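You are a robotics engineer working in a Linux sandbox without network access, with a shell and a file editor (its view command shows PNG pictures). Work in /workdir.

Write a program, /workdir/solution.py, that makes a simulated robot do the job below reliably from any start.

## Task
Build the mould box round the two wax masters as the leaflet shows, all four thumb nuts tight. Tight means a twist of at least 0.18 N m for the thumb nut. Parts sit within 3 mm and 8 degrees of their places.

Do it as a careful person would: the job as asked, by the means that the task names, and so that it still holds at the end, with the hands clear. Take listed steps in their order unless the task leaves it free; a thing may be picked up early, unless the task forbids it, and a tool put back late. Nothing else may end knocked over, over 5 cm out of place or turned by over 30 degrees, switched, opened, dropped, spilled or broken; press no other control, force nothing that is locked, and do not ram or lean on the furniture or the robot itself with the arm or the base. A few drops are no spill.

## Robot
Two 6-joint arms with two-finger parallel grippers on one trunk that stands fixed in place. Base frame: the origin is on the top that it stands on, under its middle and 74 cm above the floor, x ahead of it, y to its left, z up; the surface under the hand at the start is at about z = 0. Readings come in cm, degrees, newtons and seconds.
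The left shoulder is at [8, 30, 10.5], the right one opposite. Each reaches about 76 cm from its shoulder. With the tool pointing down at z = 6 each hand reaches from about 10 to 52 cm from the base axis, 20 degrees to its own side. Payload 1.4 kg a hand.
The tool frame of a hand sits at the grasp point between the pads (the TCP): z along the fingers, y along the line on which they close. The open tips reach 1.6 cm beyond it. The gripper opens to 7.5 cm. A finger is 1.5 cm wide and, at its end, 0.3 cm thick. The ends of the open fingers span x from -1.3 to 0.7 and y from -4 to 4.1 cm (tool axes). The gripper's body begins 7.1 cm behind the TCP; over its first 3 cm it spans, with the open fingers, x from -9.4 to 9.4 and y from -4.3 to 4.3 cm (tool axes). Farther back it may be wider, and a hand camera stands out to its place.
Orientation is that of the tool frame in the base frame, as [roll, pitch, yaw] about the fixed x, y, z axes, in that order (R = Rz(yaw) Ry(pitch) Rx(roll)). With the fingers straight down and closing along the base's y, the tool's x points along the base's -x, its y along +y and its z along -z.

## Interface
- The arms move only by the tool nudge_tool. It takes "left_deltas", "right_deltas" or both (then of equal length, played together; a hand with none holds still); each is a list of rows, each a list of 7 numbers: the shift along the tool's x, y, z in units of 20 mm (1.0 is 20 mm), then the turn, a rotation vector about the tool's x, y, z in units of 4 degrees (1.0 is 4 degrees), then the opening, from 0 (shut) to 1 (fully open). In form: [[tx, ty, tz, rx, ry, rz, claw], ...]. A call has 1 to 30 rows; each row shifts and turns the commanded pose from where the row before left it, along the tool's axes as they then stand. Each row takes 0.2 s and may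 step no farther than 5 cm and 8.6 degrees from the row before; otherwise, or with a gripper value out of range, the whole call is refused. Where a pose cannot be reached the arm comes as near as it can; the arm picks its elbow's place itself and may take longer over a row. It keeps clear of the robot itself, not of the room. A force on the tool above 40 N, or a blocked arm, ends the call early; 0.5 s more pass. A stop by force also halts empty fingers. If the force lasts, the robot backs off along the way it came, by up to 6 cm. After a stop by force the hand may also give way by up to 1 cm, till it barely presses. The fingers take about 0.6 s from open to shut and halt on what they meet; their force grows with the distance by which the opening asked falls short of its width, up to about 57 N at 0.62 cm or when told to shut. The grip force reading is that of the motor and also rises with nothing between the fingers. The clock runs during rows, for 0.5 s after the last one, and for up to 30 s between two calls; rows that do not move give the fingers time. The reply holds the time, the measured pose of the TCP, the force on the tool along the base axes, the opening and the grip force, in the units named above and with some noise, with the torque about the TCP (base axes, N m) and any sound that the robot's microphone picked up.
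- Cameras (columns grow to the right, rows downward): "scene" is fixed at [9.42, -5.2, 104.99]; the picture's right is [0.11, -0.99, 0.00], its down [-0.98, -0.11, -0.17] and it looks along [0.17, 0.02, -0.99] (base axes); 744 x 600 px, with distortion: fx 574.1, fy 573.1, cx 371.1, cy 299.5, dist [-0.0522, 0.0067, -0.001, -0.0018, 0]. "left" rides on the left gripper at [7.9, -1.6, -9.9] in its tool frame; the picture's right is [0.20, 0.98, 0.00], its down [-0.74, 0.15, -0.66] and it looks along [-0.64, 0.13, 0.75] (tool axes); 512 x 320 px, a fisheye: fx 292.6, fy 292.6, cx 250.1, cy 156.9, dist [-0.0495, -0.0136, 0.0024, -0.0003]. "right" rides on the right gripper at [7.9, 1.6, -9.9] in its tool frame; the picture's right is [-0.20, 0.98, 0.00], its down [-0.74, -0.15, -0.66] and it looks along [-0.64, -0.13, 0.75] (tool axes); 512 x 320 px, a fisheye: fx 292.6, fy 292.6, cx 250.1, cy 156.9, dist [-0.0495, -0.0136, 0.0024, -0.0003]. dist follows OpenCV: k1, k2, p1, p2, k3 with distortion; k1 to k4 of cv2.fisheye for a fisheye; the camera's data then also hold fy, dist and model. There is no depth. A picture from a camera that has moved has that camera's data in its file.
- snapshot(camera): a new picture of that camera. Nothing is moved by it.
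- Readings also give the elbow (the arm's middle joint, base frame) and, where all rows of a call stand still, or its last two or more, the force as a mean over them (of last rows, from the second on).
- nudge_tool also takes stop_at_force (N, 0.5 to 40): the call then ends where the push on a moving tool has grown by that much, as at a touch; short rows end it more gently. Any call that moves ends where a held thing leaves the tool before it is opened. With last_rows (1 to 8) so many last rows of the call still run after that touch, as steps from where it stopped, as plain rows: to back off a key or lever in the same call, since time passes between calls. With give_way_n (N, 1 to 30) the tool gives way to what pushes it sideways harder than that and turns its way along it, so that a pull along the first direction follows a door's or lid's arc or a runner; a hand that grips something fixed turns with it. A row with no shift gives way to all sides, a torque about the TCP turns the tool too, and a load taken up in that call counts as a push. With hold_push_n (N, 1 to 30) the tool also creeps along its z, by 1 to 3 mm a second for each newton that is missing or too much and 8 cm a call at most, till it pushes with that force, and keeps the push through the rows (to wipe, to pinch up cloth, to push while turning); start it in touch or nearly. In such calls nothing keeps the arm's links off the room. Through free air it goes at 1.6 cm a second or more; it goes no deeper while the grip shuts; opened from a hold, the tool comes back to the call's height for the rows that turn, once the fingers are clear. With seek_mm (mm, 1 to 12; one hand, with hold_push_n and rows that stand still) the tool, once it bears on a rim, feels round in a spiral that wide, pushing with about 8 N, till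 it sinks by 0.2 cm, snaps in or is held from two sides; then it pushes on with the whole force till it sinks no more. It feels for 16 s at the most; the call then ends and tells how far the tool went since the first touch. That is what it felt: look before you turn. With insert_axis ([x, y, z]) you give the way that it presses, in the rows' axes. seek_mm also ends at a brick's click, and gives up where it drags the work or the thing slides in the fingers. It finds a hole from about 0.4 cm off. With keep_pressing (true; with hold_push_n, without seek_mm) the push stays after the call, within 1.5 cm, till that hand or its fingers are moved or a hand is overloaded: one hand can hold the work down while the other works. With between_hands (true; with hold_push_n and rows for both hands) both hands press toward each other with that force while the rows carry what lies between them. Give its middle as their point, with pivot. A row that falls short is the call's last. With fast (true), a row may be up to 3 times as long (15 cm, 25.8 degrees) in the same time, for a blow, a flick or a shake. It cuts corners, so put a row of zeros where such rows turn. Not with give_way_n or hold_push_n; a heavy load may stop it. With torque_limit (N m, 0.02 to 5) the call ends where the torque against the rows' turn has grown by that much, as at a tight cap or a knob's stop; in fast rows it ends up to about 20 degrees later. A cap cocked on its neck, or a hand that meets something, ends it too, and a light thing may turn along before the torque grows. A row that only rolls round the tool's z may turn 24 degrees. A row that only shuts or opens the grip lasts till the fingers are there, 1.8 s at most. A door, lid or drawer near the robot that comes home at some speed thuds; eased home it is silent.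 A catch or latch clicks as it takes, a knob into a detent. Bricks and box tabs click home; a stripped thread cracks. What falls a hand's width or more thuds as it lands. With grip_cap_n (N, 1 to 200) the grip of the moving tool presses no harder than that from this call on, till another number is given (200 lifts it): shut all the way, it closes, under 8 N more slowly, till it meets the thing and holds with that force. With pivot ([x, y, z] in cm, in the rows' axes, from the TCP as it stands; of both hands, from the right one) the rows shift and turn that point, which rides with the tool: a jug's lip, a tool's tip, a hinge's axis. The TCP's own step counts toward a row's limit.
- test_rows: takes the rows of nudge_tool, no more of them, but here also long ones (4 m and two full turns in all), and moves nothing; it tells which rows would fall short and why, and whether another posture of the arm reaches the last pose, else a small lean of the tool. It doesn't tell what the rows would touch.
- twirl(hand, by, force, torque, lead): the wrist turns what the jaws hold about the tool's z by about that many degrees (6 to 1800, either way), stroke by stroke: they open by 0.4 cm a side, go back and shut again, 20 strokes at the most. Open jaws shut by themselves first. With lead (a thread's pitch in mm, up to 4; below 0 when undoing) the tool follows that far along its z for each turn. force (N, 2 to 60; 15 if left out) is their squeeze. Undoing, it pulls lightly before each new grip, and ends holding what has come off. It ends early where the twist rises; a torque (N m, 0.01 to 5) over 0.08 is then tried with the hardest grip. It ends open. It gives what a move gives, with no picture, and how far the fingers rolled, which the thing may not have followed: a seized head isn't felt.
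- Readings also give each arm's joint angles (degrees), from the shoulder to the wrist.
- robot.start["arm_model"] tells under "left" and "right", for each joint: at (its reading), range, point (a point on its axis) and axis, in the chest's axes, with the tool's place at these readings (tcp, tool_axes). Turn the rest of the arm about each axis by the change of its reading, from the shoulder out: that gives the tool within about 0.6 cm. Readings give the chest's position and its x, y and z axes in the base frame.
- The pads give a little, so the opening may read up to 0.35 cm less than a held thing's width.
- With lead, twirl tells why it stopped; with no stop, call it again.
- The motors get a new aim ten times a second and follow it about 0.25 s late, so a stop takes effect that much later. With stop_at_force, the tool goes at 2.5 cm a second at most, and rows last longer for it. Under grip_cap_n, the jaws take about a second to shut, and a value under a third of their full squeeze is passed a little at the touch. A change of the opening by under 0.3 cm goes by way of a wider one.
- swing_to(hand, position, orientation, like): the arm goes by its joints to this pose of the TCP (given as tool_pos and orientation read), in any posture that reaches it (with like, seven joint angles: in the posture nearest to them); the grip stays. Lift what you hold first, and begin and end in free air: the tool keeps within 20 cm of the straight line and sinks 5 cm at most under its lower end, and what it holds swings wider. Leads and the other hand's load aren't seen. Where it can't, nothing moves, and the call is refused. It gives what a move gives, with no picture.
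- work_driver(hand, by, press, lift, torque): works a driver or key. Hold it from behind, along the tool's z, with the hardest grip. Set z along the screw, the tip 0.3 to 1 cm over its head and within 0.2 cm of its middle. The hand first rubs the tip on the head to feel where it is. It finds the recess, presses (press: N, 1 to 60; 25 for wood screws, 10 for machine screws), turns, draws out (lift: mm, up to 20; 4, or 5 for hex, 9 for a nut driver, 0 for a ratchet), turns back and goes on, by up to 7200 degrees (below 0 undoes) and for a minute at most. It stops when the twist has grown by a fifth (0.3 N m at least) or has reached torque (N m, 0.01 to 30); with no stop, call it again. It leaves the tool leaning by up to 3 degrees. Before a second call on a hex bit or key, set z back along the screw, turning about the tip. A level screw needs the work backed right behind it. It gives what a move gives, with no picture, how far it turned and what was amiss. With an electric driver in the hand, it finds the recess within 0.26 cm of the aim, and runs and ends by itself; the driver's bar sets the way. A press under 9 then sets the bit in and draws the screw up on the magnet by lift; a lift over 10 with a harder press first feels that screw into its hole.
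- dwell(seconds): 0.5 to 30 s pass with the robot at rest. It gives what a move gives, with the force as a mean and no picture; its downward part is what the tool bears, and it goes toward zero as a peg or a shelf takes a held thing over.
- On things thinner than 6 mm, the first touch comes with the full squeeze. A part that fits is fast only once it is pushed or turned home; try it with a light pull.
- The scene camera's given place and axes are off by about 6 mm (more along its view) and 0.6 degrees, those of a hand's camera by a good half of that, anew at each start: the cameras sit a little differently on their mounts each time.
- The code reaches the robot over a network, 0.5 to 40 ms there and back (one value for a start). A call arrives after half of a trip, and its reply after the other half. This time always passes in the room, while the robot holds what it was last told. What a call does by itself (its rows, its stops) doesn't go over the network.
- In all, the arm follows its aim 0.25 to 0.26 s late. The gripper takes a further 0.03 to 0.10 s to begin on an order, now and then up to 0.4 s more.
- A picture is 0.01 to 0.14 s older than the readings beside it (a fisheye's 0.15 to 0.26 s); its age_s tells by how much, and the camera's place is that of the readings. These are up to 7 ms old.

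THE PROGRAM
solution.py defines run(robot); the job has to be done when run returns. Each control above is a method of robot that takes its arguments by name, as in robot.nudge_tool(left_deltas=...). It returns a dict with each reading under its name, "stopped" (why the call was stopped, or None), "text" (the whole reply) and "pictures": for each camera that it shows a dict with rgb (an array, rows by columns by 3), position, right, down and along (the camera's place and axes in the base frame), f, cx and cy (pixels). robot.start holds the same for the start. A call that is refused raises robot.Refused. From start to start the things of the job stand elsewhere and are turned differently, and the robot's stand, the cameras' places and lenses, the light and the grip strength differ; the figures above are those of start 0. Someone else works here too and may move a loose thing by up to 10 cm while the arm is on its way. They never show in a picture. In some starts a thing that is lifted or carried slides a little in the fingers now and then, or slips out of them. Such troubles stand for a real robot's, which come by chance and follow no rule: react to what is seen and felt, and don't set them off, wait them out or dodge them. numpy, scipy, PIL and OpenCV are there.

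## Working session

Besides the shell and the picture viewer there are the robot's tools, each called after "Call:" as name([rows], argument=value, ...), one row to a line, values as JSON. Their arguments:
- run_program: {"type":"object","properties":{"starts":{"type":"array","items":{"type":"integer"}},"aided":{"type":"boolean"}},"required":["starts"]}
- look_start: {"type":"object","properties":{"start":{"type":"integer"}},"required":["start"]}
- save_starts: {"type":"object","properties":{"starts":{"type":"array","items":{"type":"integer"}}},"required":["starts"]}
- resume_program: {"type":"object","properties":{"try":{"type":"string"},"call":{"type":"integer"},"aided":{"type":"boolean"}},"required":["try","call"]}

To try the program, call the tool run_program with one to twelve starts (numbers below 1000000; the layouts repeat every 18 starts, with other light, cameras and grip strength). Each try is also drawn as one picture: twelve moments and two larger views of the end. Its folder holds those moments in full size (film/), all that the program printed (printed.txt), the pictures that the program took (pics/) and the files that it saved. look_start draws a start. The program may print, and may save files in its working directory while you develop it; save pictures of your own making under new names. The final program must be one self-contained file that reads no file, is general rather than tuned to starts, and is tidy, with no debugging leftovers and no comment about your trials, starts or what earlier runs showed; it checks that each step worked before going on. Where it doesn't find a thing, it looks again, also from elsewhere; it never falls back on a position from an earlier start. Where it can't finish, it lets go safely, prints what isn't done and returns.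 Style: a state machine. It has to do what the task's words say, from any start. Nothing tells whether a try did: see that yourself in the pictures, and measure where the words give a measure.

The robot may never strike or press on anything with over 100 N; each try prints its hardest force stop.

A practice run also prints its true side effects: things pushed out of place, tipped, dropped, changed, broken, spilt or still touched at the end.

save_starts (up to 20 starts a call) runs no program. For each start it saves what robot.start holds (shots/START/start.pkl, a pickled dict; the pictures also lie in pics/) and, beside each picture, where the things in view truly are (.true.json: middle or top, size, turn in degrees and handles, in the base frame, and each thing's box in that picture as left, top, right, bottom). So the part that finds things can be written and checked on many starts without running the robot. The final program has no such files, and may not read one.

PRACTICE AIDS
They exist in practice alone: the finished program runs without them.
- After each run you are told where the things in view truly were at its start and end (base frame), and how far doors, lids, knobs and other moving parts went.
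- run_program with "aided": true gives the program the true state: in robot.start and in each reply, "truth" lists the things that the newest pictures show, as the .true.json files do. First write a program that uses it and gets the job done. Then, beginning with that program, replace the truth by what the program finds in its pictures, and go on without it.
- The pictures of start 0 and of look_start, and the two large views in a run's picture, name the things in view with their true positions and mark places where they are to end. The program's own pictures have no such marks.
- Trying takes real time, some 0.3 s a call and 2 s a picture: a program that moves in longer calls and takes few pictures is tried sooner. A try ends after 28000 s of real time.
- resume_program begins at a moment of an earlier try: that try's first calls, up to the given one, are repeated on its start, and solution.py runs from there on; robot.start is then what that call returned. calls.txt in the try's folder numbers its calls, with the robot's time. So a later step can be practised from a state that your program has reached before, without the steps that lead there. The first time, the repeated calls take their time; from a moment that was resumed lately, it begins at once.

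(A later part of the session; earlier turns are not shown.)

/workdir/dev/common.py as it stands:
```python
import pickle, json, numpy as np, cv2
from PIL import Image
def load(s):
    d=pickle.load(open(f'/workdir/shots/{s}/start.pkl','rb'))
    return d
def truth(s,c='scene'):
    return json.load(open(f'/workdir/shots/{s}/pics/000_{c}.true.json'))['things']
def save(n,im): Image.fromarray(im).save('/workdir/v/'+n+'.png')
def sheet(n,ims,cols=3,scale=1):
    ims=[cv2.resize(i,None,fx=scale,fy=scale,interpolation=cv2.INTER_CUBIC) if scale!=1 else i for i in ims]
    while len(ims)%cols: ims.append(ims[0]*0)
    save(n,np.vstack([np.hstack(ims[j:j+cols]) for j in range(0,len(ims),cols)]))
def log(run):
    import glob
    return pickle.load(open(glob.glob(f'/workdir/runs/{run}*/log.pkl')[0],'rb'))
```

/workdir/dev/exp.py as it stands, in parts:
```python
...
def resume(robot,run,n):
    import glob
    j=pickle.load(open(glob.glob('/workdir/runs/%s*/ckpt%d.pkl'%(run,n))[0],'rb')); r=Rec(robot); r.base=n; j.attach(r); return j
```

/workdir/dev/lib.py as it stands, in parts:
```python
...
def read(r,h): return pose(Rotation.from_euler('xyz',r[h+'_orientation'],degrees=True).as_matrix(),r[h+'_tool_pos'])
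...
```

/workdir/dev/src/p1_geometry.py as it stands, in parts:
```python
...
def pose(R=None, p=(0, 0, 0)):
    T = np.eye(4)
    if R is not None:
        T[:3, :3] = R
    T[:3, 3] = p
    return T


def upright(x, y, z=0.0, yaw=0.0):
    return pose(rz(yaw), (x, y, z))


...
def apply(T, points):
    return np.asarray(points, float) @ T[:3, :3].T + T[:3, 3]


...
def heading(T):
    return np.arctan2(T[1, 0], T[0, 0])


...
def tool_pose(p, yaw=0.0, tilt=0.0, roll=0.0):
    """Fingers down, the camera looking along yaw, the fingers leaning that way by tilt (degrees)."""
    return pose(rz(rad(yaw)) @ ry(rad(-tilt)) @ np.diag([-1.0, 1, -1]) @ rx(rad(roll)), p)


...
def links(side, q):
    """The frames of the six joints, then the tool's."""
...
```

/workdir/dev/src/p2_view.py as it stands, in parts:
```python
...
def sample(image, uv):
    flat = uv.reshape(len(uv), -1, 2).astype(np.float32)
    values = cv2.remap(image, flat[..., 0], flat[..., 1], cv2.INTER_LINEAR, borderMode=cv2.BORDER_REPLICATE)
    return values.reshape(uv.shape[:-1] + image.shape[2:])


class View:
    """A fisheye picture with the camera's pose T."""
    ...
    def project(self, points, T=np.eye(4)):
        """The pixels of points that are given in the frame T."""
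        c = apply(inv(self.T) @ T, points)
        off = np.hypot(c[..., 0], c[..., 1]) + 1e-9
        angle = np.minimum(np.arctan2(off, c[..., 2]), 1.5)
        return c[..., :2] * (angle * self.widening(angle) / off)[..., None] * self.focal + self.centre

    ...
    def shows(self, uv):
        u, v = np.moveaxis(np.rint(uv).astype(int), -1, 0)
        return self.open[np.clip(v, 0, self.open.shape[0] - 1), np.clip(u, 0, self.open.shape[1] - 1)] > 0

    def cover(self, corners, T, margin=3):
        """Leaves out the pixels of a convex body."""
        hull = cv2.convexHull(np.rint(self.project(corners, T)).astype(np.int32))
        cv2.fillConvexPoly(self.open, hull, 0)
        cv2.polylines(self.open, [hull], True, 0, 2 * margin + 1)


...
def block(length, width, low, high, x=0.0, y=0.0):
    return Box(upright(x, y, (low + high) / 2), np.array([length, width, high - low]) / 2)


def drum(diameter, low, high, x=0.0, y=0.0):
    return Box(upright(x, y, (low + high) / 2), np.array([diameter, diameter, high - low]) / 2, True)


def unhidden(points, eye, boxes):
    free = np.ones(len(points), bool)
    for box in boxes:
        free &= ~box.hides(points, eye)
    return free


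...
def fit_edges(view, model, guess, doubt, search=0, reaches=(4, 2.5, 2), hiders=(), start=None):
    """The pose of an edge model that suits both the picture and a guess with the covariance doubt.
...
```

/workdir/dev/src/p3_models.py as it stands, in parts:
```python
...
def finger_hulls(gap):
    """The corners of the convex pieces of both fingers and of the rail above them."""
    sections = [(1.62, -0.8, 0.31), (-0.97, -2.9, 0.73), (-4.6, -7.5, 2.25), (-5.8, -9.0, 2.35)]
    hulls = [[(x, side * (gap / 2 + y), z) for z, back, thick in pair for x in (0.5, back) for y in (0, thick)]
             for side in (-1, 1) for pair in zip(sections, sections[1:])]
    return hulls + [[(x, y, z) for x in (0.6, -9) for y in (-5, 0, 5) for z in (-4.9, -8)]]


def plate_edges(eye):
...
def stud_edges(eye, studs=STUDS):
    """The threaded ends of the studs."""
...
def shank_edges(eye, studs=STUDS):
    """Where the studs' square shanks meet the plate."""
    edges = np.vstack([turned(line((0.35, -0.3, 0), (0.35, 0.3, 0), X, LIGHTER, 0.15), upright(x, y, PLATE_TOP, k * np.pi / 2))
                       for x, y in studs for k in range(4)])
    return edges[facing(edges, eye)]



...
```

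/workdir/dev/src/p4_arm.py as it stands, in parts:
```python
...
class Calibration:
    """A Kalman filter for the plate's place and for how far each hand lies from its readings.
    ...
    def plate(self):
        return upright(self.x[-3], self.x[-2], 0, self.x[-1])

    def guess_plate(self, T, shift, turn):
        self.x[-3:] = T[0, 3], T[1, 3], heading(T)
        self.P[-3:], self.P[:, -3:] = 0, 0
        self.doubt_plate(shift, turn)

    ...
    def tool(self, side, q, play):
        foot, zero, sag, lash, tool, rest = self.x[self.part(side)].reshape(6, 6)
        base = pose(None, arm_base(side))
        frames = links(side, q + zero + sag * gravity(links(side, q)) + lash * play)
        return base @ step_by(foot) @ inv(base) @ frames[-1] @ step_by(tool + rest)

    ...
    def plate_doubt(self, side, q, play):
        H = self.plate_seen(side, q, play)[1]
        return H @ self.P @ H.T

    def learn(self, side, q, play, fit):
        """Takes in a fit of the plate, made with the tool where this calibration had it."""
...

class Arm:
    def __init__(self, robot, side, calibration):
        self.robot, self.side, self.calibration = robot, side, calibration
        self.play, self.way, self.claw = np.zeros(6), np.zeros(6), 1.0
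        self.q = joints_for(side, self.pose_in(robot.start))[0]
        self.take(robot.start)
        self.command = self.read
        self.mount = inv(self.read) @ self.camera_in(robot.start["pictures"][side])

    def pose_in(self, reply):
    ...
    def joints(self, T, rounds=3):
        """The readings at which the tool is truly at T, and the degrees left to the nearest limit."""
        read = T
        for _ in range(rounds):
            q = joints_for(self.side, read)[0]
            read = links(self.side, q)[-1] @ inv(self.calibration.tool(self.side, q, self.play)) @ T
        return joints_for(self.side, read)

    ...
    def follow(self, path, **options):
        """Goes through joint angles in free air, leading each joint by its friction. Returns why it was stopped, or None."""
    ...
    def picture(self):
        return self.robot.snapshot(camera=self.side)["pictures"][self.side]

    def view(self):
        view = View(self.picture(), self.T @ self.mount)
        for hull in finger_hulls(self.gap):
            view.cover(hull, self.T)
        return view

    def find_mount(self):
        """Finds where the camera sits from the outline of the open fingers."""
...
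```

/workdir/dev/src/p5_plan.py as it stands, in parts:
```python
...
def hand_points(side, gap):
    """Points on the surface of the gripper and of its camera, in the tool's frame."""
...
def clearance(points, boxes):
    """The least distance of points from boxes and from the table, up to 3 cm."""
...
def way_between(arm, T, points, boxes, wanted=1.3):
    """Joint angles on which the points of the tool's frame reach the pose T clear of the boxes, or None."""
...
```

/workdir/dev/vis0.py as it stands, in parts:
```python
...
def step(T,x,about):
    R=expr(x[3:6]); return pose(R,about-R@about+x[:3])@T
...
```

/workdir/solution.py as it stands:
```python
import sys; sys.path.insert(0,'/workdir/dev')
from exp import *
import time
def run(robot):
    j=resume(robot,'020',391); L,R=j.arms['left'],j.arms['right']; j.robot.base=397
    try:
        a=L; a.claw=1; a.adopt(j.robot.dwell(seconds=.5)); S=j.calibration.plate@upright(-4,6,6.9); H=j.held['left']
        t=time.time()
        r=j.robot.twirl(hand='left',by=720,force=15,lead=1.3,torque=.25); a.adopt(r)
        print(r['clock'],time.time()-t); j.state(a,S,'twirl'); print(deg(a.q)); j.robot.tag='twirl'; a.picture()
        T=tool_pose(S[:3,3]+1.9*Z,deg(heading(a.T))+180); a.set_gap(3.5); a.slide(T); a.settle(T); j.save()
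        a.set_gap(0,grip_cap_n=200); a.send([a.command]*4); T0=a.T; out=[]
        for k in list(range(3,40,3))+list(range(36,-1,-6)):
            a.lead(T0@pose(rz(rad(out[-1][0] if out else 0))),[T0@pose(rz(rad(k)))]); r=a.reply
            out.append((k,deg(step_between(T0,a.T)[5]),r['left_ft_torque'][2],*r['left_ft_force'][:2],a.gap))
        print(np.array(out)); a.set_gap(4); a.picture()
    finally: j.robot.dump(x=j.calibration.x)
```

View /workdir/v/a.png

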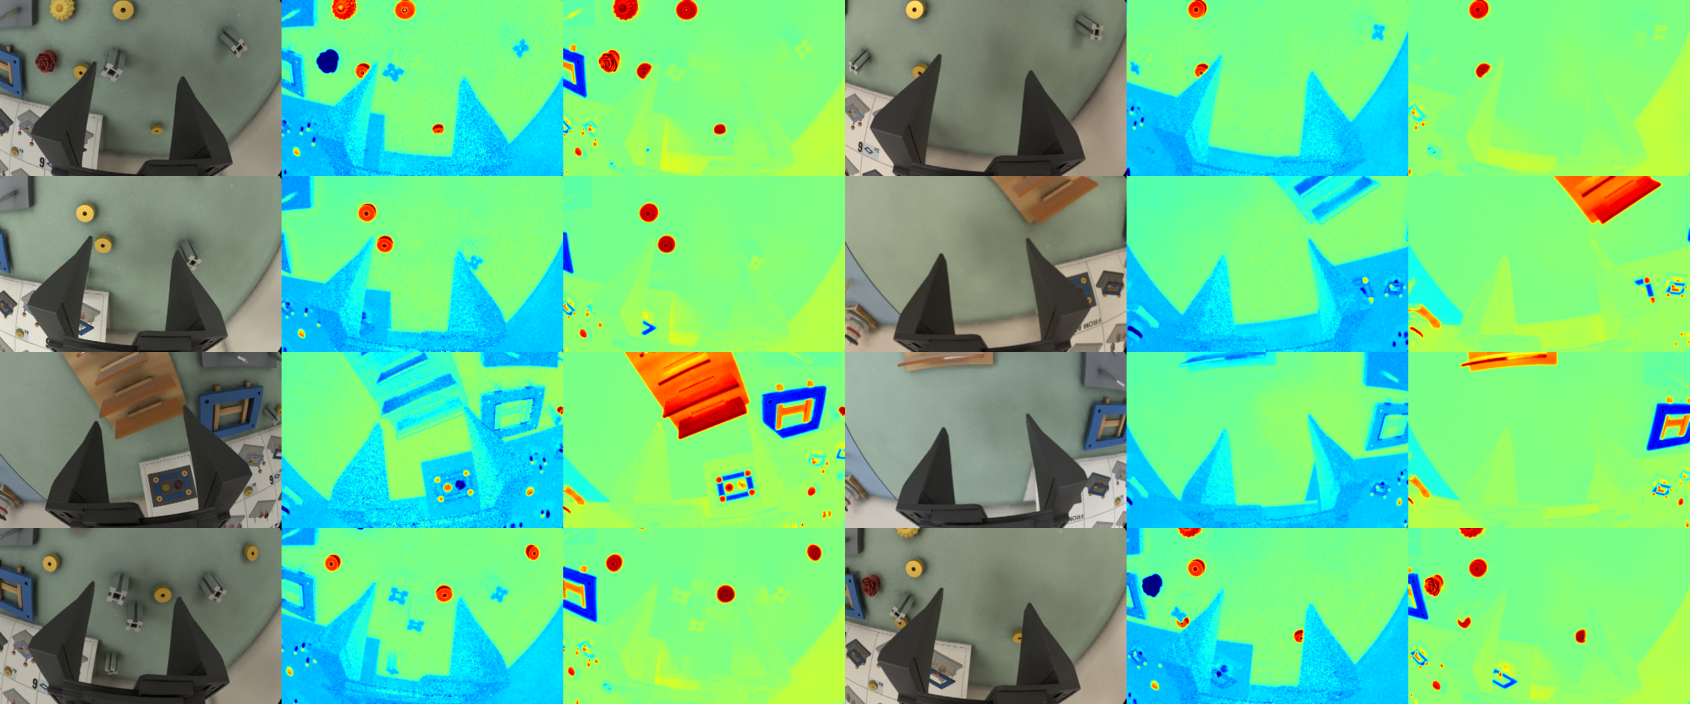

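```bash
cd /workdir/dev; python3 - <<'E'
import re
p='src/p4_arm.py'; s=open(p).read()
s=s.replace('''    def view(self):
        view = View(self.picture(), self.T @ self.mount)
        for hull in finger_hulls(self.gap):
            view.cover(hull, self.T)
        return view
''','''    def shoot(self):
        return Shot(self.side, self.picture(), self.q, self.play, self.gap)

    def view(self, shot):
        """A shot as the calibration now has it, without the fingers."""
        T = self.calibration.tool(self.side, shot.q, shot.play)
        view = View(shot.picture, T @ self.mount)
        for hull in finger_hulls(shot.gap):
            view.cover(hull, T)
        return view
''')
s=s.replace('''class Arm:
''','''def arm_boxes(side, q):
    """Boxes round the upper arm, the forearm, the wrist and the gripper."""
    frames = links(side, q)
    sizes = ((1, (0, 0, 13), (4.5, 5, 17.5)), (2, (12, 0, 4), (16.5, 5, 6.5)), (3, (3, 0, 0), (7, 4.5, 5)), (6, (0, 0, -9.5), (10.5, 5, 11.5)))
    return [Box(frames[link] @ pose(None, centre), np.array(half)) for link, centre, half in sizes]


@dataclass
class Shot:
    side: str
    picture: dict
    q: np.ndarray
    play: np.ndarray
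    gap: float
    hiders: list = ()


class Arm:
''')
open(p,'w').write(s)
E
cat > src/p6_find.py <<'E'


# ======================================================================================
# Finding things on the table
# ======================================================================================

CELL = 0.5
CELLS = np.stack(np.meshgrid(np.arange(2, 68, CELL), np.arange(-54, 54, CELL), [0.0], indexing="ij"), -1)[:, :, 0]


def tints(view):
    """Masks of the pixels by their colour beside that of the table."""
    uv = view.project(CELLS[8:-24:4, 16:-16:4])
    colours = sample(view.colour, uv)[view.shows(uv)]
    colours = colours[np.abs(colours[:, 2] - np.median(colours[:, 2])) < 0.2] if len(colours) else np.zeros((1, 3))
    table = np.median(colours[colours[:, 1] >= np.percentile(colours[:, 1], 60)], axis=0)
    light, green, warm = np.moveaxis(cv2.GaussianBlur(view.colour - table.astype(np.float32), (0, 0), 0.8), -1, 0)
    return {"table": (green > -0.1) & (np.abs(warm) < 0.22), "grey": (green < -0.1) & (np.abs(warm) < 0.25),
            "yellow": (green > 0.15) & (warm > 0.5), "red": (green < -0.45) & (warm > 0.3),
            "wood": (green < 0.15) & (green > -0.45) & (warm > 0.3), "blue": warm < -0.35}


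def from_above(view, mask, z, hiders):
    """A mask of the picture laid on the cells at the height z, and the cells that the picture shows."""
    points = CELLS + z * Z
    uv, rays = view.project(points), points - view.T[:3, 3]
    shown = view.shows(uv) & (-rays[..., 2] > 0.4 * norm(rays, axis=-1))
    shown[shown] = unhidden(points[shown], view.T[:3, 3], hiders)
    return sample(mask.astype(np.float32), uv) * shown, shown


def stencil(inner, outer, yaw):
    """Weights of cells: 1 within a rectangle, and -1 from there to a larger one."""
    reach = np.arange(-32, 33) * CELL
    places = np.abs(np.stack(np.meshgrid(reach, reach, indexing="ij"), -1) @ rz(yaw)[:2, :2])
    return (2.0 * np.all(places < np.divide(inner, 2), axis=-1) - np.all(places < np.divide(outer, 2), axis=-1)).astype(np.float32)


def best_rectangle(evidence, size, yaws, allowed=True):
    """Where a rectangle covers the cells that speak for it (1) and is ringed by those against (-1); and how well."""
    best = (None, -np.inf)
    for yaw in yaws:
        weights = stencil(size, np.add(size, 3), yaw)
        score = cv2.filter2D(evidence.astype(np.float32), -1, weights, borderType=cv2.BORDER_CONSTANT) / np.abs(weights).sum()
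        cell = np.unravel_index(np.argmax(score * allowed), score.shape)
        if score[cell] > best[1]:
            best = upright(*CELLS[cell], yaw), float(score[cell])
    return best
E
cat > src/p7_job.py <<'E'


# ======================================================================================
# The job
# ======================================================================================

ROOM = [block(8, 8, 0, 100), block(200, 10, 0, 100, 0, 60)]
ROOM += [box for y in (30, -30) for box in (block(9, 20, 0, 0.6, 6, y), drum(11, 0, 12, 6, y))]
UNSEEN = [block(200, 200, 0, 8.5), block(20, 200, 0, 45, 61)]
LOOKOUTS = [(32, 30, 16, 120, -30, 15), (38, 36, 16, 60, 0, 15), (26, 18, 16, 30, 0, 15), (32, 0, 21, 60, -15, 15),
            (26, 0, 16, 60, -30, 15), (26, 36, 16, -120, -30, 0)]


class Trouble(Exception):
    pass


def mirrored(side, x, y, z, yaw, tilt, roll):
    """A pose given for the left hand, for either."""
    sign = SIDES[side]
    return tool_pose((x, sign * y, z), sign * yaw, tilt, sign * roll)


def viewpoint(target, yaw, tilt, distance):
    """The tool's pose at which its camera sees a target ahead of the fingers."""
    R = tool_pose((0, 0, 0), yaw, tilt)[:3, :3]
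    return pose(R, target - R @ (np.array([7.9, 0, -9.9]) + distance * np.array([-0.44, 0, 0.9])))


class Job:
    def __init__(self, robot):
        self.robot, self.calibration = robot, Calibration()
        self.arms = {side: Arm(robot, side, self.calibration) for side in SIDES}
        self.shots, self.things, self.fixtures = [], [], list(UNSEEN)
        self.held = None

    def other(self, arm):
        return next(a for a in self.arms.values() if a is not arm)

    def obstacles(self, arm, but=()):
        other = self.other(arm)
        return ROOM + self.fixtures + arm_boxes(other.side, other.q) + [b for t in self.things if t not in but for b in t.boxes]

    def travel(self, arm, T):
        way = way_between(arm, T, hand_points(arm.side, arm.gap), self.obstacles(arm))
        if way is None:
            raise Trouble("no free way")
        if arm.follow(way):
            raise Trouble("the arm was stopped on its way")

    def park(self, arm):
        self.travel(arm, mirrored(arm.side, 26, 36, 17, 0, 12, 0))

    def shoot(self, arm):
        shot, other = arm.shoot(), self.other(arm)
        shot.hiders = ROOM + arm_boxes(arm.side, arm.q)[:2] + arm_boxes(other.side, other.q)
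        return shot

    def view(self, shot):
        return self.arms[shot.side].view(shot)

    def survey(self):
        for arm in self.arms.values():
            mounted = arm.find_mount()
            print(arm.side, "mount", mounted, arm.mount[:3, 3])
            for lookout in LOOKOUTS:
                self.travel(arm, mirrored(arm.side, *lookout))
                mounted = mounted or arm.find_mount()
                self.shots.append(self.shoot(arm))
            self.park(arm)
        return self.find_plate

    def find_plate(self):
        votes, count = 0, 0
        for shot in self.shots:
            view = self.view(shot)
            grey, shown = from_above(view, tints(view)["grey"], PLATE_TOP, shot.hiders)
            votes, count = votes + 2 * grey - shown, count + shown
        T, score = best_rectangle(votes / np.maximum(count, 1), (14, 18), rad(np.arange(-20, 21, 5)), CELLS[..., 0] < 45)
        print("plate", T[:2, 3], deg(heading(T)), score)
        self.calibration.guess_plate(T, 2.0, 3.0)
        return self.calibrate

    def calibrate(self):
        calibration = self.calibration
        for arm in self.arms.values():
            poses = [viewpoint(calibration.plate[:3, 3] + Z, yaw, tilt, distance)
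                     for yaw in range(-150, 151, 20) for tilt in (0, 12, 24, 36) for distance in (21, 26)]
            hand, boxes = hand_points(arm.side, arm.gap), self.obstacles(arm)
            poses = [(T, q) for T in poses for q, margin in [arm.joints(T)] if margin > 5 and clearance(apply(T, hand), boxes) > 1.3]
            for k in range(6):
                T, _ = max(poses, key=lambda e: np.linalg.slogdet(calibration.plate_doubt(arm.side, e[1], arm.play))[1]
                           - (8 if k == 0 else 1) * np.abs(e[1] - arm.q).max())
                self.travel(arm, T)
                shot = self.shoot(arm)
                fit = fit_edges(self.view(shot), lambda eye: np.vstack([plate_edges(eye), stud_edges(eye), shank_edges(eye)]), calibration.plate,
                                4 * calibration.plate_doubt(arm.side, arm.q, arm.play), 45 if k == 0 else 24 if k < 4 else 10, (10, 7, 5, 3, 2, 2))
                print("%.2f" % fit.agreement, end=" ")
                if fit.agreement > 0.55:
                    calibration.learn(arm.side, arm.q, arm.play, fit)
                    self.shots.append(shot)
            print(calibration.x[-3:])
            self.park(arm)


def run(robot):
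    state = Job(robot).survey
    while state:
        state = state()
E
cat > harness.py <<'E'
"""development only: logs calls, checkpoints the job at each change of state"""
import pickle,glob,os,time,json,traceback
import numpy as np
class Rec:
    def __init__(s,robot,base=0): s.r=robot; s.start=robot.start; s.Refused=robot.Refused; s.n=base; s.job=None; s.state=''; s.f=open('log.pkl','wb'); s.clock=0
    def __getattr__(s,n):
        f=getattr(s.r,n)
        def g(**k):
            r=f(**k); s.n+=1; s.clock=r.get('clock',s.clock); j=s.job
            e=dict(n=s.n,call=n,args=k,r={a:b for a,b in r.items() if a!='pictures'},state=s.state)
            if j is not None:
                H=getattr(j,'held',None); e['held']=H and (H.kind.name,H.T); e['plate']=j.calibration.plate
                if n=='snapshot' and k['camera'] in j.arms:
                    a=j.arms[k['camera']]; p=r['pictures'][a.side]; p['call']=s.n; p['run']=os.getcwd()
                    e.update(pic={a:b for a,b in p.items() if a!='rgb'},h=a.side,T=a.T,mount=a.mount,gap=a.gap,q=a.q,play=a.play,things=[(t.kind.name,t.T) for t in j.things])
                elif n!='snapshot': e['before']={h:a.T for h,a in j.arms.items()}
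            pickle.dump(e,s.f); s.f.flush()
            if r.get('stopped'): print('  >>',s.n,str(r['stopped'])[:90])
            extra=[l for l in r['text'].split('\n') if 'sound' in l or 'heard' in l]
            if extra: print('  >>',s.n,' '.join(extra)[:120])
            return r
        return g
def rgb_of(p):
    from PIL import Image
    return np.array(Image.open(glob.glob('%s/pics/%03d_*.png'%(p['run'],p['call']))[0]).convert('RGB'))
def dump(job,name,G):
    kinds={id(v):k for k,v in G.items() if type(v).__name__=='Kind'}
    class P(pickle.Pickler):
        def persistent_id(s,o):
            if isinstance(o,Rec): return ('robot',)
            if id(o) in kinds: return ('kind',kinds[id(o)])
            if isinstance(o,dict) and 'rgb' in o and 'call' in o: return ('pic',{a:b for a,b in o.items() if a!='rgb'})
            if isinstance(o,type) and G.get(o.__name__) is o: return ('class',o.__name__)
        def reducer_override(s,o):
            if G.get(type(o).__name__) is type(o): return (object.__new__,(type(o),),o.__dict__)
            return NotImplemented
    P(open(name,'wb')).dump(job)
def restore(name,G,robot=None):
    class U(pickle.Unpickler):
        def persistent_load(s,i):
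            if i[0]=='robot': return robot
            if i[0] in('kind','class'): return G[i[1]]
            return dict(i[1],rgb=rgb_of(i[1]))
    return U(open(name,'rb')).load()
def entries(run):
    f=open(glob.glob('/workdir/runs/%s*/log.pkl'%run)[0],'rb'); out=[]
    try:
        while 1: out.append(pickle.load(f))
    except Exception: return out
def picture_entries(run):
    return [e for e in entries(run) if 'pic' in e]
def with_rgb(e):
    return dict(e,pic=dict(e['pic'],rgb=rgb_of(e['pic'])))
def watch(G,robot,resume=None):
    """runs the job's states with logging; resume=(run,call)"""
    np.set_printoptions(precision=2,suppress=True,linewidth=200)
    r=Rec(robot,resume[1] if resume else 0); os.makedirs('ck',exist_ok=True); k=0
    if resume:
        name=sorted(glob.glob('/workdir/runs/%s*/ck/%04d_*'%resume))[resume[2] if len(resume)>2 else -1] if len(resume)==2 else sorted(glob.glob('/workdir/runs/%s*/ck/%04d_*_%s'%resume))[-1]
        job=restore(name,G,r); state=getattr(job,os.path.basename(name).split('_',2)[2])
    else: job=G['Job'](r); state=job.survey
    r.job=job
    try:
        while state:
            k+=1; r.state=state.__name__; dump(job,'ck/%04d_%03d_%s'%(r.n,k,r.state),G)
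            state=job.step(state) if hasattr(job,'step') else state()
    except Exception: print(traceback.format_exc()[-900:])
    dump(job,'ck/%04d_%03d_end'%(r.n,k+1),G); print('clock %.0f cpu %.0f calls %d'%(r.clock,time.process_time(),r.n))
E
cat > build.py <<'E'
import glob,sys
s=''.join(open(f).read() for f in sorted(glob.glob('/workdir/dev/src/p*.py')))
if len(sys.argv)>1 and sys.argv[1]=='dev':
    res=sys.argv[2] if len(sys.argv)>2 else 'None'
    s+="\n\ndef run(robot):\n    import sys; sys.path.insert(0,'/workdir/dev'); import harness; cv2.setNumThreads(1)\n    harness.watch(globals(),robot,%s)\n"%res
open('/workdir/solution.py','w').write(s)
E
python3 build.py dev; cat > d3.py <<'E'
from common import *
from lib import *
import time
class Fake:
    def __init__(s,st): s.start=st
for s in (0,1,7):
    j=Job(Fake(load(s)))
    for a in j.arms.values():
        for lo in LOOKOUTS+[(26,36,17,0,12,0)]:
            T=mirrored(a.side,*lo); t=time.time(); w=way_between(a,T,hand_points(a.side,7.5),j.obstacles(a))
            print(s,a.side,lo,None if w is None else len(w),'%.2f'%(time.time()-t)); a.q=a.joints(T)[0]
E
python3 d3.py | awk '{print $1,$2,$(NF-1),$NF}' | tr '\n' ';'
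```

```text
0 left 20 0.03;0 left 12 0.03;0 left 9 0.02;0 left 8 0.02;0 left 6 0.02;0 left 31 0.05;0 left 20 0.03;0 right 21 0.03;0 right 12 0.02;0 right 9 0.02;0 right 8 0.02;0 right 6 0.02;0 right 31 0.04;0 right 20 0.04;1 left 20 0.03;1 left 12 0.03;1 left 9 0.03;1 left 8 0.03;1 left 6 0.03;1 left 31 0.07;1 left 20 0.03;1 right 21 0.03;1 right 12 0.03;1 right 9 0.03;1 right 8 0.03;1 right 6 0.03;1 right 31 0.07;1 right 20 0.03;7 left 20 0.03;7 left 12 0.03;7 left 9 0.03;7 left 8 0.03;7 left 6 0.03;7 left 31 0.07;7 left 20 0.04;7 right 21 0.04;7 right 12 0.03;7 right 9 0.03;7 right 8 0.03;7 right 6 0.03;7 right 31 0.06;7 right 20 0.03;
```

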